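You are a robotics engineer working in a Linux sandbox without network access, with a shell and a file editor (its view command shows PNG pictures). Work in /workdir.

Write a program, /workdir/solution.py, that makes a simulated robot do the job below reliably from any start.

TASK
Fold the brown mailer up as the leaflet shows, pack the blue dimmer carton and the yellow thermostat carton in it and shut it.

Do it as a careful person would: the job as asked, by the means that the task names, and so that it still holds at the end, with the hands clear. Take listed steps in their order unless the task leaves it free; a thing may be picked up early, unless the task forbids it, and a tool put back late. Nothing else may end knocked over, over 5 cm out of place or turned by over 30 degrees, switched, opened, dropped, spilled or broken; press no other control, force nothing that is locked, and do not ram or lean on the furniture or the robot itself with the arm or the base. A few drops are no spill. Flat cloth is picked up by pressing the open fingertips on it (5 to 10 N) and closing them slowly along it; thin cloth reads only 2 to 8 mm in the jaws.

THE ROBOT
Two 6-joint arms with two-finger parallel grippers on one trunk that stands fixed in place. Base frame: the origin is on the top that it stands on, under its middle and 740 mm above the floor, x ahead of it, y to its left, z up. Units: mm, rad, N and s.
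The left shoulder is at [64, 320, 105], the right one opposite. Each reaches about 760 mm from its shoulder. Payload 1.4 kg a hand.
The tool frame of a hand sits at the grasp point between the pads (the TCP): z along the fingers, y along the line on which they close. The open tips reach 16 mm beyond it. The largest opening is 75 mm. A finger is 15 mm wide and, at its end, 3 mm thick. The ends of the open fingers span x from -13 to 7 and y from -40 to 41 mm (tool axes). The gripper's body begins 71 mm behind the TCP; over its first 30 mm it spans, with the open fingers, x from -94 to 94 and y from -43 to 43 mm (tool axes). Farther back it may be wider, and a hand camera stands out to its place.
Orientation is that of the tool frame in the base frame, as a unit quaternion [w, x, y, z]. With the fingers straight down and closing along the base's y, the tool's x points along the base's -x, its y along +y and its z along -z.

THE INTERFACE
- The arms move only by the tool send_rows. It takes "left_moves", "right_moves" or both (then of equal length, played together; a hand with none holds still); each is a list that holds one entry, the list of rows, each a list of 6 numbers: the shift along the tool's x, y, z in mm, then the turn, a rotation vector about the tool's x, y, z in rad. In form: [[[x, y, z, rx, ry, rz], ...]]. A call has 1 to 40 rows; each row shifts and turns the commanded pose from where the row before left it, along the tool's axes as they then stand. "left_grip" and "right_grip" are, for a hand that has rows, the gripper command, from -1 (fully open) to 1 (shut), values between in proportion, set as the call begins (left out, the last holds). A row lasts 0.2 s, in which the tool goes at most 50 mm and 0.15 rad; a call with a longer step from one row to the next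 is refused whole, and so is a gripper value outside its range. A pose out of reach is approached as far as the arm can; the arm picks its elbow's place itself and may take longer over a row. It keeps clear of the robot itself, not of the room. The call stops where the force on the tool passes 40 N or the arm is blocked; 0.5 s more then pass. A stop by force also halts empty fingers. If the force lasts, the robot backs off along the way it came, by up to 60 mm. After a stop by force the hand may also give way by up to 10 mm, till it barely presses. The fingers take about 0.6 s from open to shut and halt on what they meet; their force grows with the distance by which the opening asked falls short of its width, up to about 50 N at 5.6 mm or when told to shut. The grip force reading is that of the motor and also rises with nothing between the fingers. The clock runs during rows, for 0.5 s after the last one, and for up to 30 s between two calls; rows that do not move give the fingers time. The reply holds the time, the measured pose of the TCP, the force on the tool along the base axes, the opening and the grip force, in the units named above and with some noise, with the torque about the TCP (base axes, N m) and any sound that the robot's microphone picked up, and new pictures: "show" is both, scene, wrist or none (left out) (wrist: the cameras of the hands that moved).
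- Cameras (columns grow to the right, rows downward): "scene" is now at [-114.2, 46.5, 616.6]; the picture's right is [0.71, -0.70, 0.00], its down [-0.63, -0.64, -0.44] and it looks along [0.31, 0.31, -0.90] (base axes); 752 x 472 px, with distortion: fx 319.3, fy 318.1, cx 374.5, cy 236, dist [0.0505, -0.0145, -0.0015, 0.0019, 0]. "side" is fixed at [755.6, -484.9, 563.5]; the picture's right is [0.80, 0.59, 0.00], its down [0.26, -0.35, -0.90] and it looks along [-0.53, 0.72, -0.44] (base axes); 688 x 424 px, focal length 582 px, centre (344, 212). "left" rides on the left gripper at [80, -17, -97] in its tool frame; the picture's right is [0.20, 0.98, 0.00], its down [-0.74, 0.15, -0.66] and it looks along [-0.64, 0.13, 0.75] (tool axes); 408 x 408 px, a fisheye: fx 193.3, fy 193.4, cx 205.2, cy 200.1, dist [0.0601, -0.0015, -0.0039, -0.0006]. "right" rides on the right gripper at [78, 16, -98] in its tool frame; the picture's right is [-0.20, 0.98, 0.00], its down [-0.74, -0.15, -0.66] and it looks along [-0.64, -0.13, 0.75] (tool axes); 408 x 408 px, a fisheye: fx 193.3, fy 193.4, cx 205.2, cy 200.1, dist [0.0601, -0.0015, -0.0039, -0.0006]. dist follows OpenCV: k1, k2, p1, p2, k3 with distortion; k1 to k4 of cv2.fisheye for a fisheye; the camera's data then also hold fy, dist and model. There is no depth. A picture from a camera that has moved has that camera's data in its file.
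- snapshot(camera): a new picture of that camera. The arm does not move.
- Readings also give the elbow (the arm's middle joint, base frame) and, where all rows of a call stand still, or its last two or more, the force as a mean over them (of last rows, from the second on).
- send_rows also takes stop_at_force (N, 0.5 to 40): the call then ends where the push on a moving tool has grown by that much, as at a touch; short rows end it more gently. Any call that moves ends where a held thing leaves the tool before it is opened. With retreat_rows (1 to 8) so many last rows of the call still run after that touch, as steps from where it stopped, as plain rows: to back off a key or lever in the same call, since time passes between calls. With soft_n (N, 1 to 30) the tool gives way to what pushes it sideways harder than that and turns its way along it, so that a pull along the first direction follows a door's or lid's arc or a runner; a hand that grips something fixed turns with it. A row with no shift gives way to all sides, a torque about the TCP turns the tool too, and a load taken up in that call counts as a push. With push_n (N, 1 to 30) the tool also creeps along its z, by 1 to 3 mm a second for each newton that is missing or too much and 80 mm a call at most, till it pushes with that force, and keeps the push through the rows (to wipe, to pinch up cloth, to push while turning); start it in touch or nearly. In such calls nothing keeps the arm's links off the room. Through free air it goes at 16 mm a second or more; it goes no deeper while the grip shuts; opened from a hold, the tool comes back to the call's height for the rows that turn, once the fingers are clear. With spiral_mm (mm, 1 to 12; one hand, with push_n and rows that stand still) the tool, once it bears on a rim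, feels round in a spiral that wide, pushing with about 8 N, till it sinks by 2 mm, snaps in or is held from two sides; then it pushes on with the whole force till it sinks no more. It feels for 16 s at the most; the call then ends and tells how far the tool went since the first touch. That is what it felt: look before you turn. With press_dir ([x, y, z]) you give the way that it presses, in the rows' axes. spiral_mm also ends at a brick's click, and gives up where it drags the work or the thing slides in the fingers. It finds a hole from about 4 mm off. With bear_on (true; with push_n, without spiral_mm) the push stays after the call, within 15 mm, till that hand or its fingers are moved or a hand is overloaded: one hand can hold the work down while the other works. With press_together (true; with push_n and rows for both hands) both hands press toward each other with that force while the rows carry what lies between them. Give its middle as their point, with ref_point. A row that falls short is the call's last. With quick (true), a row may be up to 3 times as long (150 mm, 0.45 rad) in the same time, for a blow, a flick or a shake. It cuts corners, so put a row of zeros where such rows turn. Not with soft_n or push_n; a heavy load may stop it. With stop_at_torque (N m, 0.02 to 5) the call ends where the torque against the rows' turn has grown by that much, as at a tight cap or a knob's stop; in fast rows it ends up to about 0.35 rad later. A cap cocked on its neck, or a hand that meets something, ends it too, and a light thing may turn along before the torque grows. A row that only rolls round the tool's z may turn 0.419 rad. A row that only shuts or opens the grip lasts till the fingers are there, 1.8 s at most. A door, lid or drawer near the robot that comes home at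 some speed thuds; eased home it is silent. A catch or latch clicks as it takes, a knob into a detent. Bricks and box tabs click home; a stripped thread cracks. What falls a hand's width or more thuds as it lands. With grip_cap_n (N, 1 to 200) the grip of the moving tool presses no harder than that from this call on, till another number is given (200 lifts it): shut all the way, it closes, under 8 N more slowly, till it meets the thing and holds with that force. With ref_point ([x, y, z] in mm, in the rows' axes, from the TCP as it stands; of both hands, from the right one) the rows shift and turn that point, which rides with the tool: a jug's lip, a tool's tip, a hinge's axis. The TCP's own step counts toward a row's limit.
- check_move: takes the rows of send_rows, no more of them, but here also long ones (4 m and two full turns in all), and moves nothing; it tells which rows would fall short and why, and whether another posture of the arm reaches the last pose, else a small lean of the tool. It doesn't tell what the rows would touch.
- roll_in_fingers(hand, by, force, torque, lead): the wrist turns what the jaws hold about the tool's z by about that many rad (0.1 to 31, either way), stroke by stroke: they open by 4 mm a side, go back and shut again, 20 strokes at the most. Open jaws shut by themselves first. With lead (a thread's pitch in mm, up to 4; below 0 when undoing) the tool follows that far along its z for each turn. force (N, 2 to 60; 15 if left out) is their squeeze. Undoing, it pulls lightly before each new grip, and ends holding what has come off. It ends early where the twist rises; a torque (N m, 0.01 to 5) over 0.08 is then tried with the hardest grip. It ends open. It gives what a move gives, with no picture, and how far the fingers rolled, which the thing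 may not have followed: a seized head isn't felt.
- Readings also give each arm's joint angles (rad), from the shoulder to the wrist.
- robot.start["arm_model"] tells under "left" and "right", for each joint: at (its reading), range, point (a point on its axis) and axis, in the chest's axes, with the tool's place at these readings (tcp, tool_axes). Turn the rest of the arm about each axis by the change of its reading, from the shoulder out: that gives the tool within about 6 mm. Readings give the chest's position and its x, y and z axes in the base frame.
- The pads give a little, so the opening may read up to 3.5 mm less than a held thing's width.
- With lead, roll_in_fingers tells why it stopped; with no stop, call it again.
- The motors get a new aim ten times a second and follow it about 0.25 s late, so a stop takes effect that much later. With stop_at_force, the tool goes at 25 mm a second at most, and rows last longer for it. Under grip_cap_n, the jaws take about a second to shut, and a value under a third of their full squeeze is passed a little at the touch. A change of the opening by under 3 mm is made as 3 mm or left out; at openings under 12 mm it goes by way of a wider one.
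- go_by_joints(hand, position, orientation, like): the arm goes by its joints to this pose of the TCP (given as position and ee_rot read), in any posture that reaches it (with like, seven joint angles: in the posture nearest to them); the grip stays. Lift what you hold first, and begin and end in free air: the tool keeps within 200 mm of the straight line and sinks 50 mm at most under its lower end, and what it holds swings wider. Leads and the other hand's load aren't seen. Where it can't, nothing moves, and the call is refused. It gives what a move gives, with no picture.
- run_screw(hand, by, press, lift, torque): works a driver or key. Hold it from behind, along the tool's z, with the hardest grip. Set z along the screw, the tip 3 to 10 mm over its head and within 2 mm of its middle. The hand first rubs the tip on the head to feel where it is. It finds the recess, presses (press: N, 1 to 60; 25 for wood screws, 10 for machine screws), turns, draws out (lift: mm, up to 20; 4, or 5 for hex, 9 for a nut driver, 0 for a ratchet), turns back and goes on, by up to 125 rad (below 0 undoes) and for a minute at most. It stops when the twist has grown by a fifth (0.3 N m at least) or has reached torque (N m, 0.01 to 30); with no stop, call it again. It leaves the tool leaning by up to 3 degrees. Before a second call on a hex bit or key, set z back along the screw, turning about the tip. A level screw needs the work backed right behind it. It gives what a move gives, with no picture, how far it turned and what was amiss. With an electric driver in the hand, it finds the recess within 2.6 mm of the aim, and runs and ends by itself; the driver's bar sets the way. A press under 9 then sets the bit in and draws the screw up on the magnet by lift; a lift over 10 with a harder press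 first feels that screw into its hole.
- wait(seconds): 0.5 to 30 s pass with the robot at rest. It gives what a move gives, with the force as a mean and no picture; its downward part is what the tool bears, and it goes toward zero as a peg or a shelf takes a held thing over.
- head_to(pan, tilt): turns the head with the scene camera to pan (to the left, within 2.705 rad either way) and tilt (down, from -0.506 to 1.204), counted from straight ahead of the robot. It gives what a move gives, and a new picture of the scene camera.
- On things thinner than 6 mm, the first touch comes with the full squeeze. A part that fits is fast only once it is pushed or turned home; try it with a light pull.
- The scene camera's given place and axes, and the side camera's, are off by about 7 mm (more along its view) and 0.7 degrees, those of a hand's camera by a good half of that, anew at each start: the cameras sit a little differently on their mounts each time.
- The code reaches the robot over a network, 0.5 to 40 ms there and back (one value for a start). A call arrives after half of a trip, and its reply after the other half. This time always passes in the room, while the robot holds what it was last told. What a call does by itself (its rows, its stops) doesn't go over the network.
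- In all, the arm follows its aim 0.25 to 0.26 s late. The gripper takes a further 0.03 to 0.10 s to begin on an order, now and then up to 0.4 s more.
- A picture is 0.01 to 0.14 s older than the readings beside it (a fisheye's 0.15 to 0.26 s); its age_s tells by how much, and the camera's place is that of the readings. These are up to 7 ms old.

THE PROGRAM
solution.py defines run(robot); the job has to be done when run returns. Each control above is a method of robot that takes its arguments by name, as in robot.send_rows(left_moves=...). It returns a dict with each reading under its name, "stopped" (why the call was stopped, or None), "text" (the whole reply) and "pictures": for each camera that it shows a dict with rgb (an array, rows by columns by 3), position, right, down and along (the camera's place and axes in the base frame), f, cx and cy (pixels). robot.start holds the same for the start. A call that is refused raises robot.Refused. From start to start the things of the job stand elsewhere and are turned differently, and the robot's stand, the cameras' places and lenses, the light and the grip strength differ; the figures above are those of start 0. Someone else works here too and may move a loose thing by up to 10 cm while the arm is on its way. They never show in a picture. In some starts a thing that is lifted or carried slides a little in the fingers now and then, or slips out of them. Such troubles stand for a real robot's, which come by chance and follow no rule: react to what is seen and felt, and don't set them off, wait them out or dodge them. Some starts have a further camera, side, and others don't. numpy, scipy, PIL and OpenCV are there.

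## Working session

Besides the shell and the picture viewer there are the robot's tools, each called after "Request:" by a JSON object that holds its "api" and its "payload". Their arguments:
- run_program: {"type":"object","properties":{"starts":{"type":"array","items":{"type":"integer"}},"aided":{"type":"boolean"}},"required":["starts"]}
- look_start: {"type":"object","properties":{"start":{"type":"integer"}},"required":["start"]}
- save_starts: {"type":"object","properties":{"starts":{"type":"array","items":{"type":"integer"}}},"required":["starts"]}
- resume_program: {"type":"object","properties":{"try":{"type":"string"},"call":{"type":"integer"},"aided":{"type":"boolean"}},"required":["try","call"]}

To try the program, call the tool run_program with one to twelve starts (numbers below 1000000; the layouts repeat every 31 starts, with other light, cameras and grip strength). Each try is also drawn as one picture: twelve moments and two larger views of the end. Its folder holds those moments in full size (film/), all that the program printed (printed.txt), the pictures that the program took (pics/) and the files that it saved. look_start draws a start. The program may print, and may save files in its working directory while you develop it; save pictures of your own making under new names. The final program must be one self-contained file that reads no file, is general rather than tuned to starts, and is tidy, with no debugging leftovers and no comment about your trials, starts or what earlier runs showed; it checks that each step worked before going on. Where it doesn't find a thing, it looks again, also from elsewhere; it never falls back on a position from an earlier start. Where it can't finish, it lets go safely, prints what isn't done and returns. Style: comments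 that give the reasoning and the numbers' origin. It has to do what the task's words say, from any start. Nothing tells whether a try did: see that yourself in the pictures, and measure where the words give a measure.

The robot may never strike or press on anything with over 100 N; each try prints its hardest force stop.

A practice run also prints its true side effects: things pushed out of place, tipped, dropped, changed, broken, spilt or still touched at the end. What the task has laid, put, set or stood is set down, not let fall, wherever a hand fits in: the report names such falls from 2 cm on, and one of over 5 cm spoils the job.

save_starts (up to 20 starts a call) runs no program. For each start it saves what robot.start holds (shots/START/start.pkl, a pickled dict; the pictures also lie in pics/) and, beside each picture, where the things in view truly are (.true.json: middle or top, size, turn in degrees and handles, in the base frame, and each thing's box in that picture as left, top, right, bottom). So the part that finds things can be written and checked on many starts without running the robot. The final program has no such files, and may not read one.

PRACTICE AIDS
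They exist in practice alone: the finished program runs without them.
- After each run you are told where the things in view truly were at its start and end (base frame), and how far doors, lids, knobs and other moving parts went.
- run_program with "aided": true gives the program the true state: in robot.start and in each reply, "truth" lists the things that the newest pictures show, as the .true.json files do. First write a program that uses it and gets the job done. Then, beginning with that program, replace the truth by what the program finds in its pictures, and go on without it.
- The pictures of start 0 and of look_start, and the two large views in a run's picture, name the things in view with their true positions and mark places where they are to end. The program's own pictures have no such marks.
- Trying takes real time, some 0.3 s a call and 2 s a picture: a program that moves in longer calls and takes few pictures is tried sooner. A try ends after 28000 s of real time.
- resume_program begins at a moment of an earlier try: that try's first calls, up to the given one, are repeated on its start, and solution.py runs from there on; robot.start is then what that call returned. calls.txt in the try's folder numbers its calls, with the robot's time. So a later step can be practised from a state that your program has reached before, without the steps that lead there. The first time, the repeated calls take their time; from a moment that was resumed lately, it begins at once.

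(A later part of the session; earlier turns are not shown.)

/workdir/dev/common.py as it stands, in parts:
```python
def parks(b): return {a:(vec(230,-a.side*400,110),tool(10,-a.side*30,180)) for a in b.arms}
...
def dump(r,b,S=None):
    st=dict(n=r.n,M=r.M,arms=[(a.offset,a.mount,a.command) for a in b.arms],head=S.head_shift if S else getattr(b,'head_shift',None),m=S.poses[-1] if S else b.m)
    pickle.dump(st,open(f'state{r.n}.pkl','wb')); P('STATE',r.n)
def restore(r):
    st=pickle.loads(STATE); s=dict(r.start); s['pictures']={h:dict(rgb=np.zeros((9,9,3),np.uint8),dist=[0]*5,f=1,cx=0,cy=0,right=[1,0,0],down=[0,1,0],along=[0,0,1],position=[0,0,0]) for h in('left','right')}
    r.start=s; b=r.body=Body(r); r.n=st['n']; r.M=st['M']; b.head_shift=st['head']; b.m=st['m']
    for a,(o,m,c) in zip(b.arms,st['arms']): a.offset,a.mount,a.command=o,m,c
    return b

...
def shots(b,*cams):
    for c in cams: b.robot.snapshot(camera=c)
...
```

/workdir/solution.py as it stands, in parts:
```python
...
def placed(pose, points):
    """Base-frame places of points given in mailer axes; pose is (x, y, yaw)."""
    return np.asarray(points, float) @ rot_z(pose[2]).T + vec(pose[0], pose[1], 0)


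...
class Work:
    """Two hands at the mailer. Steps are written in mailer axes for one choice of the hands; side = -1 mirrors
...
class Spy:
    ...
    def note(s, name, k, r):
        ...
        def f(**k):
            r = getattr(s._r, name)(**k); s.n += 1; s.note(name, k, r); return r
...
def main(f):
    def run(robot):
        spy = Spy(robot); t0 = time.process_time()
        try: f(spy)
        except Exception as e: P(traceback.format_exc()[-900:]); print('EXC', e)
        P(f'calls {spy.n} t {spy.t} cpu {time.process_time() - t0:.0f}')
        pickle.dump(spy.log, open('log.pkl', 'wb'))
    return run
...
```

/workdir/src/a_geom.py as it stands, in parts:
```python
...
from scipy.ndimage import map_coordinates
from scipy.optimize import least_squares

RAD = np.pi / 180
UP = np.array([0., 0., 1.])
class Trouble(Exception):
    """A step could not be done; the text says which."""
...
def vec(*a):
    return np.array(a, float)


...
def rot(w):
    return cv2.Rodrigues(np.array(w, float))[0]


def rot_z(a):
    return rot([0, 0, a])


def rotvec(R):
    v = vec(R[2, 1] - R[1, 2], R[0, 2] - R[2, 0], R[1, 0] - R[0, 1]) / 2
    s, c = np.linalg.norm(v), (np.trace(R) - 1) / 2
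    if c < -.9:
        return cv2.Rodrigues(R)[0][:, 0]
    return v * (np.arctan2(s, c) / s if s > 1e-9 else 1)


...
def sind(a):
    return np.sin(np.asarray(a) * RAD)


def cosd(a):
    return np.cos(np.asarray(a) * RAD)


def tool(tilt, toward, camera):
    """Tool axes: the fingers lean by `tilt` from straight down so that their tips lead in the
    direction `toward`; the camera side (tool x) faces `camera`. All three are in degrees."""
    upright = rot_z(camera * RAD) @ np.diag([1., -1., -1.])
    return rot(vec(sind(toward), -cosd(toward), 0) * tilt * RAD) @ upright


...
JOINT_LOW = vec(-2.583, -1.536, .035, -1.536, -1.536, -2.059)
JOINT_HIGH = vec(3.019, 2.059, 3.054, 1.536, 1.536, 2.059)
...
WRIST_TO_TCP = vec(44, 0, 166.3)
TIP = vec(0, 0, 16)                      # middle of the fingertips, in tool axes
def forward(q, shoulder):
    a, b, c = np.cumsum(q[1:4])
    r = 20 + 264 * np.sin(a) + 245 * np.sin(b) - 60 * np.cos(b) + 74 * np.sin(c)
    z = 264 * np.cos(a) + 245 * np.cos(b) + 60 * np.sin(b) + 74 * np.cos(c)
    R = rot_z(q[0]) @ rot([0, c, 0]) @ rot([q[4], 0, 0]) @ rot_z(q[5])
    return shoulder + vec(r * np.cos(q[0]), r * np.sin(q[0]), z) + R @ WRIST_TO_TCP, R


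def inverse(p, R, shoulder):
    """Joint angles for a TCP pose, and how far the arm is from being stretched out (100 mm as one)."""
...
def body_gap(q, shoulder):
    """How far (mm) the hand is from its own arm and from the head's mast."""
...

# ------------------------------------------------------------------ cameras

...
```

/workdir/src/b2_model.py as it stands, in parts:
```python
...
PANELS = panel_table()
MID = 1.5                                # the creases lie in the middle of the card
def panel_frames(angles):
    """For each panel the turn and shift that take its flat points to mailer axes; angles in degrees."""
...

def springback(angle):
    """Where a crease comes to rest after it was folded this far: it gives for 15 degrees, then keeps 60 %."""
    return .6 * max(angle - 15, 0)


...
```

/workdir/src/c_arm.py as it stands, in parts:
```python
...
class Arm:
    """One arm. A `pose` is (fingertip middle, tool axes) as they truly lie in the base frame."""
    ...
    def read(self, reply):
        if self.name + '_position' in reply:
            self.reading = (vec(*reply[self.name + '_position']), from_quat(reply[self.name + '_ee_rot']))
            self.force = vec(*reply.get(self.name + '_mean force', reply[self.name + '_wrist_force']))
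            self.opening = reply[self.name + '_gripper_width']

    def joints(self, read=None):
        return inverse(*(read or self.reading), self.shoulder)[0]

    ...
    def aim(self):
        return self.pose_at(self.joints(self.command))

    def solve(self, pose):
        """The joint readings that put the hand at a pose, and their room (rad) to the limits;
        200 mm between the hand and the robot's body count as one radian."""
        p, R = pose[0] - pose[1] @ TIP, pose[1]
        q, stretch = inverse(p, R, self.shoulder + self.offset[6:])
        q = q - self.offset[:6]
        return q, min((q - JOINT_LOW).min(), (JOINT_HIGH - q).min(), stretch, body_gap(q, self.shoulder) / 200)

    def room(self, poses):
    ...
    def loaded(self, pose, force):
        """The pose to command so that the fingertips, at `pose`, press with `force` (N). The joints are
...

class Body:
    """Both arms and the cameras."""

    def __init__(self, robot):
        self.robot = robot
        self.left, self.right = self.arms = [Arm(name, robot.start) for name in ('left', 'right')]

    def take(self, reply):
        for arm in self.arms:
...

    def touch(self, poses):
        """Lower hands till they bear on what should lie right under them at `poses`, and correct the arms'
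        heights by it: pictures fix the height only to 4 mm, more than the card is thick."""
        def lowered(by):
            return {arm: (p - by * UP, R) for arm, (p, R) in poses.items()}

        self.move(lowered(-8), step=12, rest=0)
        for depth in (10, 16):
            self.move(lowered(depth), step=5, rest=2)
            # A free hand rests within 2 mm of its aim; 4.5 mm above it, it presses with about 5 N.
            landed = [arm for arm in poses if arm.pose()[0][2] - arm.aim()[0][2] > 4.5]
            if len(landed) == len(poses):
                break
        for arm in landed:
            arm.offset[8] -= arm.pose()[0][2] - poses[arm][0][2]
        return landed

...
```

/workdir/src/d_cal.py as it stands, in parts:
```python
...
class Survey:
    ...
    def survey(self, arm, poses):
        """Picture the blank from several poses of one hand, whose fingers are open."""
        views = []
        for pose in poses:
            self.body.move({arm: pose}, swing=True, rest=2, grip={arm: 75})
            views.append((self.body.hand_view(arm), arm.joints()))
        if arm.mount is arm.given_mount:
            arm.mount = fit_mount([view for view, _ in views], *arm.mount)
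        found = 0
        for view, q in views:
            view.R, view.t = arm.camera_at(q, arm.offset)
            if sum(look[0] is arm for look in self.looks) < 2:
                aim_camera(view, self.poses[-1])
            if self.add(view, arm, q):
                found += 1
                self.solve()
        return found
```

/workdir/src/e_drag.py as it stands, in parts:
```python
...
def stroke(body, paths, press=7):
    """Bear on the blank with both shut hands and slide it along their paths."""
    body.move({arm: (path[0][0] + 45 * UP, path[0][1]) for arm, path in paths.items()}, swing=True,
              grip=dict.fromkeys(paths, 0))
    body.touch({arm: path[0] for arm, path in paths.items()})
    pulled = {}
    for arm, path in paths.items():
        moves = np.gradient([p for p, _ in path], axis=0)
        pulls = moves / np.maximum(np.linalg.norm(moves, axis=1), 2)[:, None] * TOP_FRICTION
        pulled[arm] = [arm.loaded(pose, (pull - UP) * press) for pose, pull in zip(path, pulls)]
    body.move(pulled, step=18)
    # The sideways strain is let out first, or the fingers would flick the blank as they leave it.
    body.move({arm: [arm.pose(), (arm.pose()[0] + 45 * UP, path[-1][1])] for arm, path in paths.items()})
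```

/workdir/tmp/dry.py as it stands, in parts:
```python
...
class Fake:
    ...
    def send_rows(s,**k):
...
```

```bash
cd /workdir; cat dev/harness.py dev/common.py dev/x8.py dev/sheet.py b.sh o.sh tmp/reach.py tmp/dry.py tmp/lg.py
```

```text
# ================================================================== DEV HARNESS
import pickle, time, traceback
np.set_printoptions(precision=1, suppress=True, linewidth=220)
_OUT = open('out.txt', 'w')
def P(*a): print(*a, file=_OUT, flush=True)
class Spy:
    def __init__(s, robot):
        s._r = robot; s.start = robot.start; s.Refused = robot.Refused; s.T = {}; s.log = []; s.n = 0; s.t = 0; s.body = None; s.tag = ''
        s.note('start', {}, robot.start)
    def note(s, name, k, r):
        s.t = r.get('t', s.t)
        if r.get('truth'):
            s.T = {t['name'].replace('brown mailer ', ''): t for t in r['truth']}
            if 'brown mailer' in s.T: s.M = s.T['brown mailer']
        cm = {a.name: (a.command, a.offset.copy(), a.mount) for a in s.body.arms} if s.body else None
        s.log.append(dict(n=s.n, name=name, tag=s.tag, args={a: b for a, b in k.items() if 'moves' not in a}, reply=dict(r), cmd=cm))
        if r.get('stopped') or 'out of reach' in r.get('text', ''):
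            P(f'  !! call {s.n} {s.tag}:', (r.get('stopped') or [l for l in r['text'].split('\n') if 'reach' in l][0])[:260])
        for l in r.get('text', '').split('\n'):
            if any(w in l for w in ('sound', 'click', 'heard', 'thud')): P(f'  ~~ call {s.n} {s.tag}:', l[:160])
    def __getattr__(s, name):
        def f(**k):
            r = getattr(s._r, name)(**k); s.n += 1; s.note(name, k, r); return r
        return f
    def pose(s): return vec(*s.M['centre'][:2], s.M['yaw'] * RAD)
    def ang(s, n): return s.T[n]['now'] if n in s.T else float('nan')
    def hinges(s):
        sh = lambda n: ''.join(w[0] for w in n.split())
        return ' '.join(f"{sh(n)}={v['now']:.0f}" for n, v in sorted(s.T.items()) if abs(v.get('now', 0)) > 1.5)
    def rep(s, tag, *arms):
        t = f'{s.n} {tag}:'
        if hasattr(s, 'M'):
            m = s.pose(); Rm = rot_z(m[2]); c = vec(m[0], m[1], 0)
            for a in arms:
                p = a.pose()[0]
                t += f" {a.name[0]} {Rm.T @ (p - c)} e{Rm.T @ (p - a.aim()[0])} F{Rm.T @ a.force} w{a.opening:.0f}"
            t += f" | M{s.M['centre'][:2]} {s.M['yaw']} t{s.M['tilt']} " + s.hinges()
        P(t)
def main(f):
    def run(robot):
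        spy = Spy(robot); t0 = time.process_time()
        try: f(spy)
        except Exception as e: P(traceback.format_exc()[-900:]); print('EXC', e)
        P(f'calls {spy.n} t {spy.t} cpu {time.process_time() - t0:.0f}')
        pickle.dump(spy.log, open('log.pkl', 'wb'))
    return run
def parks(b): return {a:(vec(230,-a.side*400,110),tool(10,-a.side*30,180)) for a in b.arms}
def survey_poses(arm,pose,count):
    mid=placed(pose,[0,30,0]); out=[]
    for dx,dy,z,tilt,turn,cam in [(50,0,100,10,0,0),(20,70,70,30,-50,40),(80,-50,80,25,70,70),(60,60,100,15,60,-10),(0,-40,60,35,-20,20),(90,10,60,20,-80,80)][:count]:
        p=vec(np.clip(mid[0],200,260)+dx,arm.side*np.clip(arm.side*mid[1]+dy,-260,80),z)
        az=np.arctan2(*(p-arm.shoulder)[1::-1])/RAD
        for extra in range(0,60,10):
            T=tool(tilt+extra/2,az+arm.side*turn*(1-extra/60),180+arm.side*cam*(1-extra/60))
            if arm.solve((p,T))[1]>.1: out.append((p,T)); break
    return out
def prepare(r,goal):
    b=r.body=Body(r); L,R=b.arms
    b.move(parks(b),swing=True,grip={L:75,R:75})
    S=Survey(b); S.poses.append(r.pose())
    def scene(): return View(b.take(r.head_to(pan=0.,tilt=1.15))['pictures']['scene'])
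    def rp(): P(L.offset/([RAD]*6+[1]*3),R.offset/([RAD]*6+[1]*3),S.head_shift,(S.poses[-1]-r.pose())*[1,1,1/RAD])
    P('scene',S.add(scene()))
    for a in b.arms:
        P(a.name,S.survey(a,survey_poses(a,S.poses[-1],3))); b.move({a:parks(b)[a]},swing=True); rp()
    for k in range(7):
        m=r.pose(); turn=wrap(goal[2]-m[2]); d=np.linalg.norm(placed(goal,PIVOT)-placed(m,PIVOT))
        if abs(turn)<4*RAD and d<15: break
        for u in (1,.7,.5,.35,.25):
            sub=between(m,goal,u); pl=plan_stroke(b,m,sub,lambda p:p[0]<380)
            if pl: break
        stroke(b,pl); scene(); P('stroke',u,sub*[1,1,1/RAD],r.pose()*[1,1,1/RAD],[(rot_z(-m[2])@(p[0][0]-placed(m,[0,0,0]))).round() for p in pl.values()],L.offset[8].round(1),R.offset[8].round(1))
    b.move(parks(b),swing=True,grip={L:75,R:75})
    v=scene(); S.poses.append(r.pose()); P('scene',S.add(v))
    for a in b.arms:
        P(a.name,S.survey(a,survey_poses(a,S.poses[-1],3))); b.move({a:parks(b)[a]},swing=True); rp()
    return b,S
def dump(r,b,S=None):
    st=dict(n=r.n,M=r.M,arms=[(a.offset,a.mount,a.command) for a in b.arms],head=S.head_shift if S else getattr(b,'head_shift',None),m=S.poses[-1] if S else b.m)
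    pickle.dump(st,open(f'state{r.n}.pkl','wb')); P('STATE',r.n)
def restore(r):
    st=pickle.loads(STATE); s=dict(r.start); s['pictures']={h:dict(rgb=np.zeros((9,9,3),np.uint8),dist=[0]*5,f=1,cx=0,cy=0,right=[1,0,0],down=[0,1,0],along=[0,0,1],position=[0,0,0]) for h in('left','right')}
    r.start=s; b=r.body=Body(r); r.n=st['n']; r.M=st['M']; b.head_shift=st['head']; b.m=st['m']
    for a,(o,m,c) in zip(b.arms,st['arms']): a.offset,a.mount,a.command=o,m,c
    return b

def at(m,point,tilt,toward,camera):
    return placed(m,point), rot_z(m[2])@tool(tilt,toward,camera)
def lower(pose,width):
    """pose whose lower fingertip (middle of its end) is at pose's point"""
    p,R=pose; y=R[:,1]*np.sign(R[2,1]); return p+y*(width/2+1.5)-R[:,0]*1,R
def shots(b,*cams):
    for c in cams: b.robot.snapshot(camera=c)
def pit(pose,a): return pose[0],pose[1]@rot([0,-a*RAD,0])
def _note(b,tag,*cams):
    r=b.robot; shots(b,'scene',*(cams or getattr(b,'cams',()))); r.rep(tag,*[a for a in b.arms if a.name[0] in getattr(b,'who','lr')])
Body.note=_note
if 'Rehearsal' in globals(): Rehearsal.note=lambda *a:None
def goto(b,goal,tol=8):
    r=b.robot
    for k in range(7):
        m=r.pose(); turn=wrap(goal[2]-m[2]); d=np.linalg.norm(placed(goal,PIVOT)-placed(m,PIVOT))
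        if abs(turn)<3*RAD and d<tol: break
        for u in (1.15,.7,.5,.35,.25):
            sub=between(m,goal,u); pl=plan_stroke(b,m,sub,lambda p:p[0]<360)
            if pl: break
        stroke(b,pl); b.move(parks(b),swing=True); shots(b,'scene'); P('stroke',u,sub*[1,1,1/RAD],r.pose()*[1,1,1/RAD])
        if not hasattr(r._r,'snapshot') or type(r._r).__name__=='Fake': break
    b.m=r.pose()
def ex(r):
    b=restore(r); b.cams=['side']; L,R=b.arms
    b.who='l'; break_back_crease(Work(b,b.m,1))
    if r.ang('back wall')<3: return
    dump(r,b)
    b.who='r'; raise_back_wall(Work(b,b.m,1)); b.note('done'); b.move(parks(b),swing=True); b.note('parked'); dump(r,b)
    if r.ang('back wall')<60 or r.ang('lid')>30 or abs(r.pose()[1]-b.m[1])>8: return
    b.who='l'; raise_front_wall(Work(b,b.m,1)); b.note('done'); b.move(parks(b),swing=True); b.note('parked'); dump(r,b)
run=main(ex)
# contact sheet of a run's pictures: sheet.py run cam1,cam2 [first last] [scale] [cols]
import sys,glob,cv2,numpy as np,os
run=sys.argv[1]
if run=='L': run=sorted(glob.glob('runs/*'),key=lambda d:int(os.path.basename(d).split('_')[0]))[-1]
elif not run.startswith('runs'): run=glob.glob('runs/%03d_*'%int(run))[0]
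cams=sys.argv[2].split(',');a,b=(int(sys.argv[3]),int(sys.argv[4])) if len(sys.argv)>3 else (1,9999)
Hh=int(sys.argv[5]) if len(sys.argv)>5 else 300; Wd=int(sys.argv[6]) if len(sys.argv)>6 else 1500
fs=[f for f in sorted(glob.glob(run+'/pics/*.png')) if os.path.basename(f)[:-4].split('_')[1] in cams and a<=int(os.path.basename(f).split('_')[0])<=b]
if cams==['film']: fs=sorted(glob.glob(run+'/film/*.png'))[a:b+1]
rows=[[]];w=0
for f in fs:
    im=cv2.imread(f)
    if 'CROP' in os.environ and im.shape[1]>500:
        x0,y0,x1,y1=map(int,os.environ['CROP'].split(','));im=im[y0:y1,x0:x1]
    im=(255*(im/255.)**.8).astype(np.uint8)
    im=cv2.resize(im,(im.shape[1]*Hh//im.shape[0],Hh),interpolation=cv2.INTER_AREA if Hh<im.shape[0] else cv2.INTER_CUBIC);cv2.putText(im,os.path.basename(f)[:-4],(3,14),0,.5,(0,255,255),1)
    if w+im.shape[1]>Wd: rows.append([]);w=0
    rows[-1].append(im);w+=im.shape[1]
rows=[np.hstack(r) for r in rows if r];W=max(r.shape[1] for r in rows)
cv2.imwrite('tmp/s.png',np.vstack([np.pad(r,((0,0),(0,W-r.shape[1]),(0,0))) for r in rows]));print(len(fs))
#!/bin/bash
# b.sh EXPERIMENT [state.pkl] : dev build
cd /workdir; cat src/*.py dev/harness.py dev/common.py > solution.py
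[ -n "$2" ] && python3 -c "print('STATE='+repr(open('$2','rb').read()))" >> solution.py
cat dev/$1.py >> solution.py; python3 -m py_compile solution.py
#!/bin/bash
# o.sh [n] : out.txt of the last n runs
cd /workdir; for d in $(ls runs | sort -n | tail -${1:-1}); do echo "== $d"; cat runs/$d/out.txt; done
import sys; sys.path.insert(0,'/workdir')
import os; os.chdir('/workdir/tmp')
from solution import *
class _R: start=pickle.load(open('../shots/8/start.pkl','rb'))
B=Body(_R)
def try_(f,m,side=1):
    h=Rehearsal(B); w=Work(h,m,side); f(w); a,p=h.tightest; q=a.solve(p)[0]
    c=np.r_[np.minimum(q-JOINT_LOW,JOINT_HIGH-q),inverse(p[0]-p[1]@TIP,p[1],a.shoulder)[1],body_gap(q,a.shoulder)/200]
    return h.room/RAD,a.name[0]+'123456sb'[c.argmin()],(w.axes.T@(p[0]-placed(m,[0,0,0]))).round()
def rmap(fs,xs,ys,yaws):
    for yaw in yaws:
        print('yaw',yaw,'y',ys)
        for x in xs:
            print(' x',x,' | '.join(' '.join('%3d%s'%try_(f,vec(x,y,yaw*RAD))[:2] for f in fs) for y in ys))
# dry run against an ideal robot: checks code, reach and row limits. dry.py START [x y yaw]
import sys,pickle,json,glob,os,numpy as np
sys.path.insert(0,'/workdir'); os.chdir('/workdir/tmp')
import solution as S
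from scipy.spatial.transform import Rotation as Rot
class Fake:
    class Refused(Exception): pass
    def __init__(s,st):
        s.start=pickle.load(open(f'../shots/{st}/start.pkl','rb')); s.start['truth']=json.load(open(f'../shots/{st}/pics/000_scene.true.json'))['things']
        if len(sys.argv)>2:
            m=[t for t in s.start['truth'] if t['name']=='brown mailer'][0]; m['centre'][:2]=map(float,sys.argv[2:4]); m['yaw']=float(sys.argv[4])
        s.cur=dict(s.start); s.cur['stopped']=None; s.cur['text']=''; s.track=[]
    def send_rows(s,**k):
        for h in('left','right'):
            if h+'_moves' in k:
                p=np.array(s.cur[h+'_position'],float);R=S.from_quat(s.cur[h+'_ee_rot']); assert len(k[h+'_moves'][0])<=40
                if h+'_grip' in k: s.cur[h+'_gripper_width']=37.5*(1-k[h+'_grip'])
                for r in k[h+'_moves'][0]:
                    assert np.linalg.norm(r[:3])<=50 and np.linalg.norm(r[3:])<=.15,r
                    p=p+R@r[:3];R=R@S.rot(r[3:])
                q=Rot.from_matrix(R).as_quat(); s.cur[h+'_position']=list(p); s.cur[h+'_ee_rot']=[q[3],*q[:3]]
        return dict(s.cur)
    def __getattr__(s,n): return lambda **k:dict(s.cur)
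F=Fake(int(sys.argv[1]))
if hasattr(S,"STATE"):
    st=pickle.loads(S.STATE)
    for h,(o,m,c) in zip(("left","right"),st["arms"]):
        q=Rot.from_matrix(c[1]).as_quat()
        for d in (F.cur,F.start): d[h+"_position"]=list(c[0]); d[h+"_ee_rot"]=[q[3],*q[:3]]
S.run(F)
#S.run(Fake(int(sys.argv[1])))
t=open('out.txt').read().split('\n'); print('\n'.join(t[-int(os.environ.get('N',8)):]))
# lg.py RUN a b [hands] : fingertip (mailer axes, truth pose), error to command, force
import sys,glob,pickle,os
sys.path.insert(0,'/workdir'); os.chdir('/workdir/tmp')
from solution import *
run=sys.argv[1]
run=sorted(glob.glob('/workdir/runs/*'),key=lambda d:int(os.path.basename(d).split('_')[0]))[-1] if run=='L' else glob.glob('/workdir/runs/%03d_*'%int(run))[0]
log=pickle.load(open(run+'/log.pkl','rb')); a,b=map(int,sys.argv[2:4]); hands=sys.argv[4] if len(sys.argv)>4 else 'lr'
class _R: start=pickle.load(open('../shots/8/start.pkl','rb'))
B=Body(_R); Ms=[(e['n'],t) for e in log for t in e['reply'].get('truth') or [] if t['name']=='brown mailer']
for e in log:
    if a<=e['n']<=b and e['name'] not in('snapshot',) and e['cmd']:
        r=e['reply']; s=f"{e['n']} {e['name'][:4]} t={r.get('t')}"; M=min(Ms,key=lambda m:abs(m[0]-e['n']-.6))[1]; W=rot_z(M['yaw']*RAD).T; c=vec(*M['centre'][:2],0)
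        for arm in B.arms:
            if arm.name[0] in hands and arm.name+'_position' in r:
                arm.read(r); arm.command,arm.offset,_=e['cmd'][arm.name]; p=arm.pose()[0]
                s+=f" | {arm.name[0]} {W@(p-c)} e{W@(p-arm.aim()[0])} F{W@arm.force} w{arm.opening:.0f} oz{arm.offset[8]:.1f}"
        print(s,(r.get('stopped') or '')[:70])
```

View /workdir/start0/pics/000_scene.png

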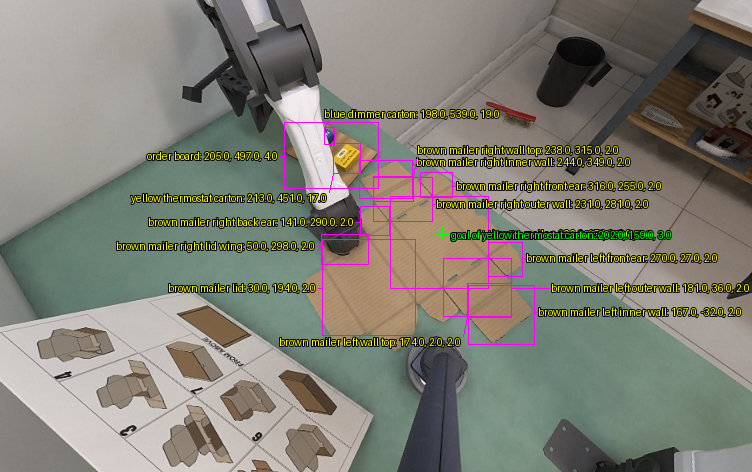

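View /workdir/start0/pics/000_side.png

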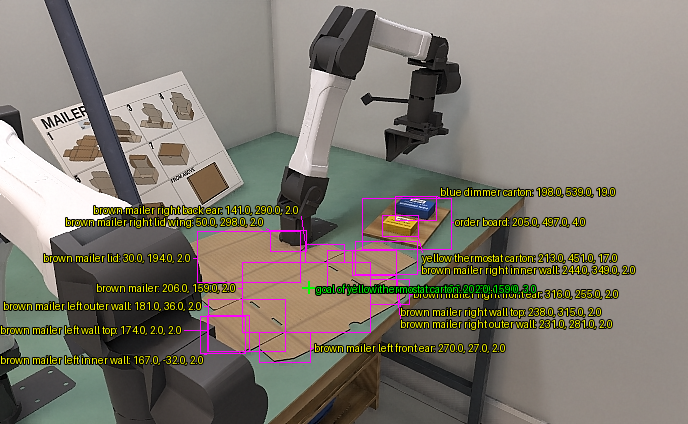

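```bash
cd /workdir; ./o.sh; python3 - <<'E'
import pickle
log=pickle.load(open('runs/041_start8/log.pkl','rb'))
for e in log:
    r=e['reply']
    if 78<=e['n']<=90 and e['name']=='send_rows': print(e['n'],r.get('right_gripper_width'),r.get('right_gripper_force'))
print(log[-3]['reply']['text'][:1500])
E
```

```text
== 041_start8
67 lifted True 2: l [ 30.2 -97.5 107. ] e[ 17.4 -63.1  -7.8] F[  1.  -11.6   4. ] w0 | M[291.0, -27.0] -164.0 t32 bw=32 fw=10 row=3
70 prised: l [  28.9 -144.9   26.5] e[ 1.2 -0.7  0.5] F[-1.6  3.5  0.9] w0 | M[289.0, -19.0] -164.0 t5 bw=5
STATE 71
78 under: r [ -2.7 200.9 126.5] e[-2.7  6.1 -4.6] F[-1.5  2.7  0. ] w50 | M[289.0, -18.0] -164.0 t0 bw=28 l=9 tf=2
81 gripped: r [ -2.4 209.2 113.3] e[-2.4  3.6 -2.7] F[-0.8 -0.1  1.1] w2 | M[289.0, -18.0] -164.0 t0 bw=30 l=9
84 swung: r [ -4.   46.4 190. ] e[-3.7  4.6  2.2] F[ 2.2  1.9 -0.9] w2 | M[289.0, -19.0] -164.0 t0 bw=86 l=10
89 released: r [ -0.7 275.1 123.9] e[-0.4 -0.5 -1. ] F[ 0.3 -2.  -0.2] w40 | M[289.0, -19.0] -164.0 t0 bw=35
92 lifted: r [-2.8 71.6 42.1] e[-2.5  8.9 -7.3] F[-2.5  4.1  0.3] w0 | M[289.0, -19.0] -164.0 t0 bw=74
95 pushed: r [ 1.4 31.3 27.8] e[-18.1  10.4  16.5] F[-0.9 11.  11. ] w0 | M[289.0, -19.0] -164.0 t0 bw=138 lbe=-6 l=-12 rbe=-6 tf=-3
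99 done: r [ -0.8 213.6  48.1] e[-0.5 -0.4 -1.9] F[ 1.4 -2.2 -1.1] w0 | M[289.0, -19.0] -164.0 t0 bw=66
102 parked: r [158.9 351.9 109.3] e[-2.9  2.  -0.7] F[-2.3  1.3  0.9] w0 | M[289.0, -19.0] -164.0 t0 bw=66
STATE 102
  !! call 108 : stopped in row 7 (right hand): the arm was blocked (forearm on something outside); the commanded pose is now the measured one
  !! call 109 : left hand out of reach, approached as far as the arm can: row 9 (row 9: the arm would meet the other arm; short by 4.0 mm and 0.0 rad)
111 lifted True -30: l [42.7 32.4 20.5] e[0. 0. 0.] F[ -3.4 -12.   -6.7] w30 | M[292.0, 87.0] 179.0 t4 bw=70 l=23 rlw=-8
  !! call 112 : left hand out of reach, approached as far as the arm can: row 1 (row 1: the arm would meet the other arm; short by 12.0 mm and 0.087 rad)
114 prised: l [42.7 32.4 20.3] e[0. 0. 0.] F[  0.5 -15.4  -6.2] w30 | M[292.0, 87.0] 179.0 t4 bw=70 l=23 rlw=-8
120 under: l [-32.4  50.9  47. ] e[-9.5 54.7 35. ] F[-1.6  0.8 -1.2] w30 | M[283.0, 80.0] -172.0 t0 bw=77 l=24
  !! call 121 : left hand out of reach, approached as far as the arm can: row 10 (row 10: the arm would meet the other arm; short by 6.0 mm and 0.0 rad)
123 pushed: l [-29.5  50.1  67. ] e[0. 0. 0.] F[ 1.9 -8.9 -4.4] w29 | M[285.0, 75.0] -172.0 t0 bw=76 l=27
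  !! call 124 : left hand out of reach, approached as far as the arm can: row 1 (row 1: the arm would meet the other arm; short by 5.0 mm and 0.052 rad)
127 done: l [-41.9  32.8  85.6] e[-4.7 15.4 18.9] F[ 1.9 -2.3 -3.3] w30 | M[288.0, 52.0] 170.0 t1 bw=82 l=24
130 parked: l [ 101.6 -315.3   92.5] e[-25.7  14.5 -17.5] F[-4.8 -0.6  0.2] w30 | M[292.0, 52.0] 169.0 t0 l=23
STATE 130
calls 130 t 224.5 cpu 1
79 1.9 59.0
82 1.9 58.9
85 1.9 58.9
86 40.0 0.5
87 40.0 0.1
90 0.0 44.8
t: 224.5
left_position: [252.2, 369.0, 134.9]
left_ee_rot: [0.071, 0.03, 0.996, -0.05]
left_wrist_force: [4.8, -0.3, 0.2]
left_moment: [0.0, -0.15, 0.12]
left_gripper_width: 30.0
left_gripper_force: 0.0
left_joint angles: [-0.375, -0.192, 0.0, 1.946, 1.295, 1.422, -0.429]
left_elbow: [31.9, 289.0, 364.1]
right_position: [227.1, -404.1, 141.0]
right_ee_rot: [0.076, 0.027, 0.993, -0.081]
right_wrist_force: [1.3, -0.8, 0.3]
right_moment: [-0.05, 0.01, -0.04]
right_gripper_width: 0.0
right_gripper_force: 44.8
right_joint angles: [-0.4, -0.321, 0.0, 2.026, 1.237, 1.665, -0.354]
right_elbow: [2.0, -275.1, 356.0]
left joints allow a turn about the tool's z of: [1.745, -2.793]
right joints allow a turn about the tool's z of: [2.618, -1.745]
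chest position: [-0.2, 0.1, 105.1]
chest axes: [[1.0, 0.0, 0.0], [0.0, 1.0, 0.0], [0.0, 0.0, 1.0]]
head pan, tilt: [0.0, 1.148]
hardest press of base, trunk or arm so far: 44 N
stops so far: 1
```

```bash
cd /workdir; cp -r src tmp/src_ctx4
python3 - <<'E'
import re
s=open('src/b2_model.py').read()
s=s[:s.index('def springback')]
s+='''def panel_cloud(outline, spacing=14):
    """Points all over a flat panel."""
    corners = np.array(outline, np.float32)
    (x0, y0), (x1, y1) = corners.min(0), corners.max(0)
    grid = [(x, y) for x in np.linspace(x0, x1, int((x1 - x0) / spacing) + 2)
            for y in np.linspace(y0, y1, int((y1 - y0) / spacing) + 2)]
    return np.array([(x, y, MID) for x, y in grid if cv2.pointPolygonTest(corners, (float(x), float(y)), True) > -4])


CLOUDS = {name: panel_cloud(panel[3]) for name, panel in PANELS.items()}


class Mailer:
    """What is known of the mailer: its pose (x, y, yaw) and its creases' angles in degrees."""

    def __init__(self, pose, angles=None):
        self.pose, self.angles = np.array(pose, float), dict(angles or {})

    def cloud(self):
        frames = panel_frames(self.angles)
        return placed(self.pose, np.vstack([points @ frames[name][0].T + frames[name][1] for name, points in CLOUDS.items()]))
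'''
open('src/b2_model.py','w').write(s)

s=open('src/a_geom.py').read()
s=s.replace('from scipy.optimize import least_squares\n','from scipy.optimize import least_squares\nfrom scipy.spatial.distance import cdist\n')
s=s.replace('''# ------------------------------------------------------------------ cameras''','''def arm_balls(q, shoulder, opening):
    """Balls (x, y, z, radius) that wrap the whole arm; the first eight are the fingers."""
    p, R = forward(q, shoulder)
    w = opening / 2
    half = vec([0, w + 1, 9, 7], [-7, w + 3, -8, 12], [-15, w + 5, -32, 18], [-45, w + 5, -47, 15],
               [-79, 50, -72, 15], [-75, 22, -85, 22], [-40, 22, -85, 22], [-5, 22, -85, 22])
    hand = np.vstack([np.stack([half, half * [1, -1, 1, 1]], 1).reshape(-1, 4), [-44, 0, -125, 36], [-44, 0, -166, 38],
                      [17, 0, -112, 20], [52, 0, -110, 16], [88, 0, -108, 20]])
    out = vec(np.cos(q[0]), np.sin(q[0]), 0)
    upper, fore, last = (np.sin(a) * out + np.cos(a) * UP for a in np.cumsum(q[1:4]))
    wrist = p - R @ WRIST_TO_TCP - 74 * last
    links = [wrist - u * fore for u in np.linspace(0, 245, 8)] + [shoulder + 20 * out + u * upper for u in np.linspace(0, 264, 7)]
    return np.vstack([np.c_[hand[:, :3] @ R.T + p, hand[:, 3]], np.c_[links, np.repeat([36, 45], [8, 7])]])


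def gap_between(a, b):
    return (cdist(a[:, :3], b[:, :3]) - a[:, 3:] - b[:, 3]).min()


# ------------------------------------------------------------------ cameras''')
open('src/a_geom.py','w').write(s)

s=open('src/c_arm.py').read()
a=s.index('class Body:')
s=s[:a].replace('''        return q, min((q - JOINT_LOW).min(), (JOINT_HIGH - q).min(), stretch, body_gap(q, self.shoulder) / 200)
''','''        return q, min(stretch, self.joint_room(q))

    def joint_room(self, q):
        return min((q - JOINT_LOW).min(), (JOINT_HIGH - q).min(), body_gap(q, self.shoulder) / 200)

    def balls(self, q=None, opening=None):
        q = self.joints() if q is None else q
        return arm_balls(q + self.offset[:6], self.shoulder + self.offset[6:], self.opening if opening is None else opening)
''')+'''def find_route(arm, first, last, opening, obstacles):
    """Joint angles that lead from first to last clear of the table and of the obstacles (balls), or None.
    The way keeps 20 mm from everything, but for its ends, which may lie nearer."""
    def clearance(q):
        balls = arm.balls(q, opening)
        return min(gap_between(balls, obstacles), (balls[:, 2] - balls[:, 3]).min() - 3), balls[0, :3]

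    ends = [clearance(first), clearance(last)]

    def free(a, b):
        steps = np.linspace(0, 1, int(abs(b - a).max() / .05) + 3)[1:]
        for u in steps[np.argsort(abs(steps - .5))]:
            q = a + (b - a) * u
            gap, tip = clearance(q)
            need = min(20, *(least - 3 + .25 * np.linalg.norm(tip - end) for least, end in ends))
            if gap < need or arm.joint_room(q) < 0 or q[2] < .4:          # under 0.4 the elbow is about to straighten
                return False
        return True

    # Two trees grow from the ends, at random and ever wider, till they meet.
    random, trees = np.random.default_rng(0), ([[first]], [[last]])
    if free(first, last):
        return [last]
    for k in range(400):
        own, other = trees[k % 2], trees[1 - k % 2]
        q = first + (last - first) * random.random() + random.normal(size=6) * min(.15 + k / 200, .7) * vec(1, 1, 1, 1, .6, .6)
        way = min(own, key=lambda way: abs(way[-1] - q).max())
        q = np.clip(way[-1] + (q - way[-1]) * min(1, .5 / abs(q - way[-1]).max()), JOINT_LOW + .05, JOINT_HIGH - .05)
        if free(way[-1], q):
            own.append(way + [q])
            for rest in sorted(other, key=lambda way: abs(way[-1] - q).max())[:2]:
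                if free(q, rest[-1]):
                    way = (own[-1] + rest[::-1])[::1 - k % 2 * 2]
                    short = [first]
                    while len(way) > 1:
                        way = way[next((i for i in range(len(way) - 1, 1, -1) if free(way[0], way[i])), 1):]
                        short.append(way[0])
                    return short[1:]
    return None


class Body:
    """Both arms and the cameras. `things` are what they have to keep clear of; each gives a cloud() of points."""

    def __init__(self, robot):
        self.robot, self.things = robot, []
        self.left, self.right = self.arms = [Arm(name, robot.start) for name in ('left', 'right')]

    def take(self, reply):
        for arm in self.arms:
            arm.read(reply)
        return reply

    def other(self, arm):
        return self.left if arm is self.right else self.right

    def move(self, paths, step=25, rest=1, grip=None, **options):
        """Take each arm of `paths` straight through its poses, at `step` mm a row, then stand for `rest` rows."""
        paths = {arm: list(p) if isinstance(p, list) else [p] for arm, p in paths.items()}
        legs = max(1, *map(len, paths.values()))
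        paths = {arm: ([arm.aim()] + p + (p[-1:] or [arm.aim()]) * legs) for arm, p in paths.items()}
        track = {arm: [] for arm in paths}
        for k in range(legs):
            n = max(max(np.linalg.norm(p[k + 1][0] - p[k][0]) / step,
                        np.linalg.norm(rotvec(p[k][1].T @ p[k + 1][1])) / .11) for p in paths.values())
            for arm, p in paths.items():
                (a, A), (b, B) = p[k], p[k + 1]
                for u in np.linspace(0, 1, max(1, int(np.ceil(n))) + 1)[1:]:
                    q, room = arm.solve((a + (b - a) * u, A @ rot(rotvec(A.T @ B) * u)))
                    if room < .003:
                        raise Trouble(f'the {arm.name} hand cannot reach {b.round()}')
                    track[arm].append(q)
        self.send(track, rest, grip or {}, options)

    def travel(self, arm, pose, opening):
        """Take an arm through free air to a pose, round whatever is in the way."""
        q, (goal, room) = arm.joints(arm.command), arm.solve(pose)
        obstacles = np.vstack([self.other(arm).balls()] + [np.pad(thing.cloud(), ((0, 0), (0, 1))) for thing in self.things])
        route = room > .003 and find_route(arm, q, goal, max(opening, arm.opening), obstacles)
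        if not route:
            raise Trouble(f'the {arm.name} hand has no way to {pose[0].round()}')
        track = []
        for corner in route:
            fine = q + (corner - q) * np.linspace(0, 1, 9)[:, None]
            ends = [forward(angles, arm.shoulder) for angles in fine]
            rows = 8 * max(max(np.linalg.norm(b - a) / 30, np.linalg.norm(rotvec(A.T @ B)) / .12)
                           for (a, A), (b, B) in zip(ends, ends[1:]))
            track += list(q + (corner - q) * np.linspace(0, 1, int(rows) + 2)[1:, None])
            q = corner
        self.send({arm: track}, 1, {arm: opening}, {})

    def send(self, track, rest, grip, options):
        for arm, width in grip.items():
            options[arm.name + '_grip'] = float(np.clip(1 - width / 37.5, -1, 1))
        track = {arm: [forward(q, arm.shoulder) for q in angles + angles[-1:] * rest] for arm, angles in track.items()}
        for first in range(0, len(next(iter(track.values()))), 40):
            for arm, poses in track.items():
                rows = []
                for p, R in poses[first:first + 40]:
                    p0, R0 = arm.command
                    rows.append(np.r_[R0.T @ (p - p0), rotvec(R0.T @ R)].round(6).tolist())
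                    arm.command = (p, R)
                options[arm.name + '_moves'] = [rows]
            reply = self.take(self.robot.send_rows(**options))
            if reply['stopped'] or 'out of reach' in reply['text']:
                for arm in self.arms if reply['stopped'] else track:      # a stop unloads both arms
                    arm.command = arm.reading
                raise Trouble(reply['stopped'] or 'a hand fell short of its way')

    def holds(self, arm, least=.8):
        """Shut jaws read 0 when they are empty, and 1.9 on one layer of card."""
        return arm.opening > least

    def where(self, arm):
        return arm.pose()[0]

'''+s[s.index('    def touch(self, poses):'):]
open('src/c_arm.py','w').write(s)

s=open('src/d_cal.py').read()
s=s.replace("self.body.move({arm: pose}, swing=True, rest=2, grip={arm: 75})","self.body.travel(arm, pose, 75)")
open('src/d_cal.py','w').write(s)
s=open('src/e_drag.py').read()
s=s.replace('''    body.move({arm: (path[0][0] + 45 * UP, path[0][1]) for arm, path in paths.items()}, swing=True,
              grip=dict.fromkeys(paths, 0))
''','''    for arm, path in paths.items():
        body.travel(arm, (path[0][0] + 45 * UP, path[0][1]), 0)
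''')
open('src/e_drag.py','w').write(s)

s=open('dev/common.py').read()
s=s.replace("b.move(parks(b),swing=True,grip={L:75,R:75})","park(b)").replace("b.move({a:parks(b)[a]},swing=True)","park(b,a)").replace("b.move(parks(b),swing=True)","park(b)")
s=s.replace("def survey_poses","def park(b,*arms):\n    for a in arms or b.arms: b.travel(a,parks(b)[a],75)\ndef survey_poses")
s+='''
def truth_angles(r):
    out={}
    for n,v in r.T.items():
        if 'now' not in v: continue
        w=n.split(); sd={'right':'+','left':'-'}.get(w[0],''); k=' '.join(w[1:] if sd else w)
        k={'front wall':'front','back wall':'back','tuck flap':'tuck','outer wall':'outer','wall top':'top','inner wall':'inner','lid wing':'wing'}.get(k,k)
        out[k+sd]=v['now']
    return out
def see(b):
    r=b.robot; shots(b,'scene'); b.M.pose=r.pose(); b.M.angles.update(truth_angles(r)); b.m=r.pose()
def resume(r):
    b=restore(r); b.M=Mailer(b.m); b.things=[b.M]; b.cams=['side']; see(b); return b
'''
open('dev/common.py','w').write(s)
E
cat > src/f_fold.py <<'E'


# ------------------------------------------------------------------ folding

class Rehearsal:
    """Stands in for the Body, moves nothing, and notes the least room that a step leaves to the joints."""

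    def __init__(self, body, enough=-9):
        self.arms, self.enough, self.room, self.tightest = body.arms, enough, 9, None

    def move(self, paths, **_):
        for arm, poses in paths.items():
            for pose in poses if isinstance(poses, list) else [poses]:
                room = arm.solve(pose)[1]
                if room < self.room:
                    self.room, self.tightest = room, (arm, pose)
        if self.room < self.enough:
            raise Trouble('no room')

    def travel(self, arm, pose, opening):
        self.move({arm: pose})

    def touch(self, poses):
        self.move(poses)
        return list(poses)

    def holds(self, arm, least=0):
        return True

    def where(self, arm):
        return vec(1e4, 0, 0)


class Hand:
    """One hand at the mailer. Steps are written in mailer axes; side = -1 mirrors them in X.
    A waypoint is (point, attitude) or (point, attitude, force). The point is that of the trailing fingertip.
    An attitude is (tilt, toward, camera, pitch): the first three as for tool(), and by the pitch the
    fingertips swing away from the camera's side."""

    def __init__(self, body, arm, mailer, side):
        self.body, self.arm, self.mailer, self.side, self.opening = body, arm, mailer, side, 0

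    def axes(self):
        return rot_z(self.mailer.pose[2]) @ np.diag([self.side, 1, 1])

    def pose(self, point, attitude, force=None):
        (tilt, toward, camera, pitch), yaw = attitude, self.mailer.pose[2]
        toward, camera = (90 + self.side * (a - 90) for a in (toward, camera))
        R = rot_z(yaw) @ tool(tilt, toward, camera) @ rot([0, -pitch * RAD, 0])
        ahead = R[:, 1] * np.sign(R[:, 1] @ rot_z(yaw + toward * RAD)[:, 0])
        pose = placed(self.mailer.pose, [0, 0, 0]) + self.axes() @ point + ahead * self.opening / 2, R
        return pose if force is None else self.arm.loaded(pose, self.axes() @ force)

    def tip(self):
        """Where the middle of the fingertips is, in mailer axes."""
        return self.axes().T @ (self.body.where(self.arm) - placed(self.mailer.pose, [0, 0, 0]))

    def go(self, *waypoints, opening=None, **options):
        if opening is not None:
            self.opening, options['grip'] = opening, {self.arm: opening}
        self.body.move({self.arm: [self.pose(*w) for w in waypoints]}, **options)

    def reach(self, point, attitude, opening=0):
        self.opening = opening
        self.body.travel(self.arm, self.pose(point, attitude), opening)

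    def touch(self, point, attitude):
        self.body.touch({self.arm: self.pose(point, attitude)})

    def bear(self, point, attitude, force):
        """Set the fingertips on the card from right above and press on it."""
        self.go((point + 8 * UP, attitude), step=15, rest=0)
        self.go((point, attitude), (point, attitude, force), step=7)

    def grip(self, point, attitude, what):
        self.go((point, attitude), opening=0, rest=3)
        if not self.body.holds(self.arm):
            raise Trouble(f'the fingers missed the {what}')


class Crease:
    """A crease that lies on the table, by one of its points and the way in which its panel lies when flat."""

    def __init__(self, point, away):
        self.point, self.away = vec(*point, MID), vec(*away, 0)

    def ray(self, angle):
        return self.away * cosd(angle) + UP * sind(angle)

    def at(self, angle, radius, outside=0):
        """A point of the panel when it is folded to `angle`, or a point so far off its outer side."""
        return self.point + self.ray(angle) * radius - self.ray(angle + 90) * outside

    def push(self, angle, radius, attitude, force):
        """The waypoint of a fingertip that pushes the panel to `angle`."""
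        return self.at(angle, radius, 3), attitude, self.ray(angle + 90) * force


def prise(hand, crease, length, attitude, angle, push, lift):
    """Lift a flap that lies flat by its bare edge, far enough to leave it standing a little open. No fingertip
    fits under the card, so it is pushed against the edge, thrice as hard as it has to lift, and holds by friction."""
    def edge(a, push, lift, inward=0):
        return crease.at(a, length + 2 - inward, .5), attitude, crease.ray(a + 90) * lift - crease.ray(a) * push

    before = crease.at(0, length + 14, .5)
    for _ in range(4):
        hand.touch(before, attitude)
        # It slides up to the edge while it bears on the table, so that it meets the edge at its very foot.
        hand.go((before, attitude, -4 * UP), edge(0, 4, -4, 8), edge(0, push, -4), step=8)
        hand.go(*(edge(a, push, lift) for a in np.linspace(0, angle, 4)[1:]), step=14)
        # Had it slipped off, the push would have carried the hand some 4 mm a newton past the edge.
        held = np.linalg.norm(hand.tip() - crease.point) > length - 2 * push
        hand.body.note(f'lifted {held} {np.linalg.norm(hand.tip() - crease.point) - length:.0f}')
        back = [edge(angle - 8, 0, 0)] if held else [(edge(angle + 15, 0, 0)[0], attitude)]
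        hand.go(*back, (edge(angle - 8, 0, 0, -20)[0], attitude), (before + 8 * crease.away + 25 * UP, attitude), step=20)
        if held:
            return
    raise Trouble('a flap could not be lifted by its edge')


def take_edge(hand, crease, length, attitude, depth, what):
    """Grip a panel whose edge stands a little off the table. The hand cannot lie flatter than 36 degrees,
    so one finger goes under the edge and lifts the panel that far first."""
    hand.go((crease.at(0, length + 24) + 28 * UP, attitude), (crease.at(0, length + 16) + 4 * UP, attitude),
            (crease.at(0, length - 20) + 4 * UP, attitude), step=12, rest=0, opening=50)
    hand.go(*((crease.at(a, length - 25), attitude) for a in (12, 24, 36)), (crease.at(36, length - depth), attitude), step=16)
    hand.body.note('under')
    hand.grip(crease.at(38, length - depth), attitude, what)


def raise_walls(body, mailer, side):
    """Stand the back and the front wall up. Each is folded to 150 degrees, from where it springs back to 80."""
    front, back = (Hand(body, arm, mailer, side) for arm in body.arms[::side])
    floor, front_wall, back_wall = Crease((40, 59), (0, -1)), Crease((40, -59), (0, -1)), Crease((0, 59), (0, 1))

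    # The back wall's crease is broken first, by lifting the floor. A crease is weaker once it has been bent;
    # lifted from the lid's end, the lid's own crease would give and the wall would never rise.
    on_wall, steep, upright = vec(20, 92, 4), (15, -90, 0, 5), (4, 90, 0, 1)
    back.reach(on_wall + 45 * UP, steep)
    front.reach(vec(40, -150, 45), upright)
    back.bear(on_wall, steep, vec(0, -5, -26))
    prise(front, floor, 180.3, upright, 40, 11, 3)
    body.note('prised')

    # That leaves the front wall's edge in the air. Gripped and brought down again, it holds the mailer.
    def gripped(angle):
        return front_wall.at(angle, 30), (90 - angle, 90, 0, 8)

    take_edge(front, floor, 180.3, gripped(38)[1], 32, 'front wall')
    body.note('gripped')
    front.go(*((floor.at(a, 118) + front_wall.ray(40) * 30, gripped(40)[1]) for a in (25, 12, 0)), (*gripped(40), -10 * UP), step=12)
    back.go((on_wall, steep), (on_wall + 60 * UP, steep))
    body.note('held')

    # The back wall has no free edge: swung up by the tuck, it leaves room under the lid to push the wall itself.
    def swung(angle, radius):
        return back_wall.at(angle, radius), (min(90 - angle, 54), -90, 0, min(14 + angle / 2, 30))

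    low = (52, -90, 0, 14)
    back.go((vec(0, 220, 95), (25, -90, 0, 15)), (vec(0, 310, 85), (40, -90, 0, 20)))
    take_edge(back, back_wall, 232.5, low, 45, 'tuck')
    back.go(*(swung(a, 187) for a in (50, 65, 80, 95, 80, 65, 50)), step=22, rest=0)
    back.go(swung(48, 186), opening=40, rest=2)
    back.go(swung(46, 255), (vec(0, 290, 110), (48, -90, 0, 25)))
    body.note('released')
    back.go((vec(0, 250, 40), low), (vec(0, 130, 22), low), (vec(0, 90, 40), low), back_wall.push(88, 48, low, 0), opening=0, step=18)
    back.go(*(back_wall.push(a, 46, (tilt, -90, 0, 14), force) for a, tilt, force in ((110, 52, 4), (130, 42, 7), (150, 32, 16))),
            step=10, rest=2)
    body.note('pushed')

    # The fingers stay behind the back wall, as a stop against which the front wall is pushed over.
    back.go(back_wall.push(120, 40, (45, -90, 0, 14), 0), back_wall.push(85, 22, low, 0), step=15)
    body.note('stop')
    front.go(*((*gripped(a), -5 * UP) for a in (60, 80, 100)), step=10)
    body.note('twisted')
    front.go(front_wall.push(100, 32, (-5, 90, 0, 8), 1), opening=36, rest=2)
    body.note('opened')
    front.go(*(front_wall.push(a, 46, (tilt, 90, 0, 8), force) for a, tilt, force in ((110, 20, 3), (130, 32, 6), (150, 32, 16))),
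             step=10, rest=2)
    body.note('pushed')
    front.go(front_wall.push(120, 46, (32, 90, 0, 8), 0), (front_wall.at(78, 40, 18), (12, 90, 0, 8)), step=15)
    back.go((vec(0, 110, 30), low), (vec(0, 215, 50), low))
    body.note('done')
E
cat > dev/x8.py <<'E'
def ex(r):
    b=resume(r); L,R=b.arms
    raise_walls(b,b.M,1); dump(r,b)
run=main(ex)
E
ls runs/039_start8/*.pkl; ./b.sh x8 runs/039_start8/state58.pkl
cat > tmp/reach.py <<'E'
import sys; sys.path.insert(0,'/workdir')
import os; os.chdir('/workdir/tmp')
from solution import *
class _R: start=pickle.load(open('../shots/8/start.pkl','rb'))
B=Body(_R)
def try_(f,m,side=1,angles=None):
    h=Rehearsal(B); f(h,Mailer(m,angles),side); a,p=h.tightest; q=a.solve(p)[0]
    c=np.r_[np.minimum(q-JOINT_LOW,JOINT_HIGH-q),inverse(p[0]-p[1]@TIP,p[1],a.shoulder)[1],body_gap(q,a.shoulder)/200]
    return h.room/RAD,a.name[0]+'123456sb'[c.argmin()],(rot_z(-m[2])@(p[0]-placed(m,[0,0,0]))).round()
def rmap(fs,xs,ys,yaws,side=1):
    for yaw in yaws:
        print('yaw',yaw,'y',ys)
        for x in xs:
            print(' x',x,' | '.join(' '.join('%3d%s'%try_(f,vec(x,y,yaw*RAD),side)[:2] for f in fs) for y in ys))
E
cd tmp; python3 -c "
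from reach import *
print(try_(raise_walls,vec(289,-18,196*RAD)))
rmap([raise_walls],[250,290,330],[-60,-20,20,60],[180,195,210,225])"; cd ..; N=3 python3 tmp/dry.py 8 289 -18 196
```

```text
runs/039_start8/log.pkl
runs/039_start8/state58.pkl
runs/039_start8/state78.pkl
runs/039_start8/state99.pkl
(np.float64(5.2952700445926615), 'r4', array([ -0., 211., 143.]))
yaw 180 y [-60, -20, 20, 60]
 x 250  -1rb |  -4rb |  -5rb |  -9lb
 x 290   7r4 |   6rb |   5lb |   0lb
 x 330  11r4 |  12r4 |   7r4 |   1r4
yaw 195 y [-60, -20, 20, 60]
 x 250  -3r4 |   2l3 |   1l3 |  -3lb
 x 290  -3r4 |   5r4 |   8l3 |   0lb
 x 330  -5r4 |   3r4 |  11r4 |   4lb
yaw 210 y [-60, -20, 20, 60]
 x 250 -15r4 |  -8r4 |  -8lb | -13lb
 x 290 -29r4 | -17r4 |  -9r4 |  -3lb
 x 330 -38r4 | -31r4 | -27r4 | -19r4
yaw 225 y [-60, -20, 20, 60]
 x 250 -38r4 | -36r4 | -32r4 | -31l6
 x 290 -45rs | -41rs | -38rs | -37rs
 x 330 -67rs | -63rs | -61rs | -60rs
EXC the left hand cannot reach [238.  15. 151.]

calls 70 t 0.0 cpu 0
```

```bash
cd /workdir; sed -i 's/edge(angle + 15, 0, 0)\[0\]/edge(min(angle + 15, 42), 0, 0)[0]/' src/f_fold.py
sed -i 's/^S.run(F)/S.Arm.loaded=lambda s,p,f:p\nS.Body.holds=lambda *a,**k:True\nS.run(F)/' tmp/dry.py
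./b.sh x8 runs/039_start8/state58.pkl; N=3 python3 tmp/dry.py 8 289 -18 196
```

```text
STATE 115
calls 115 t 0.0 cpu 0
```

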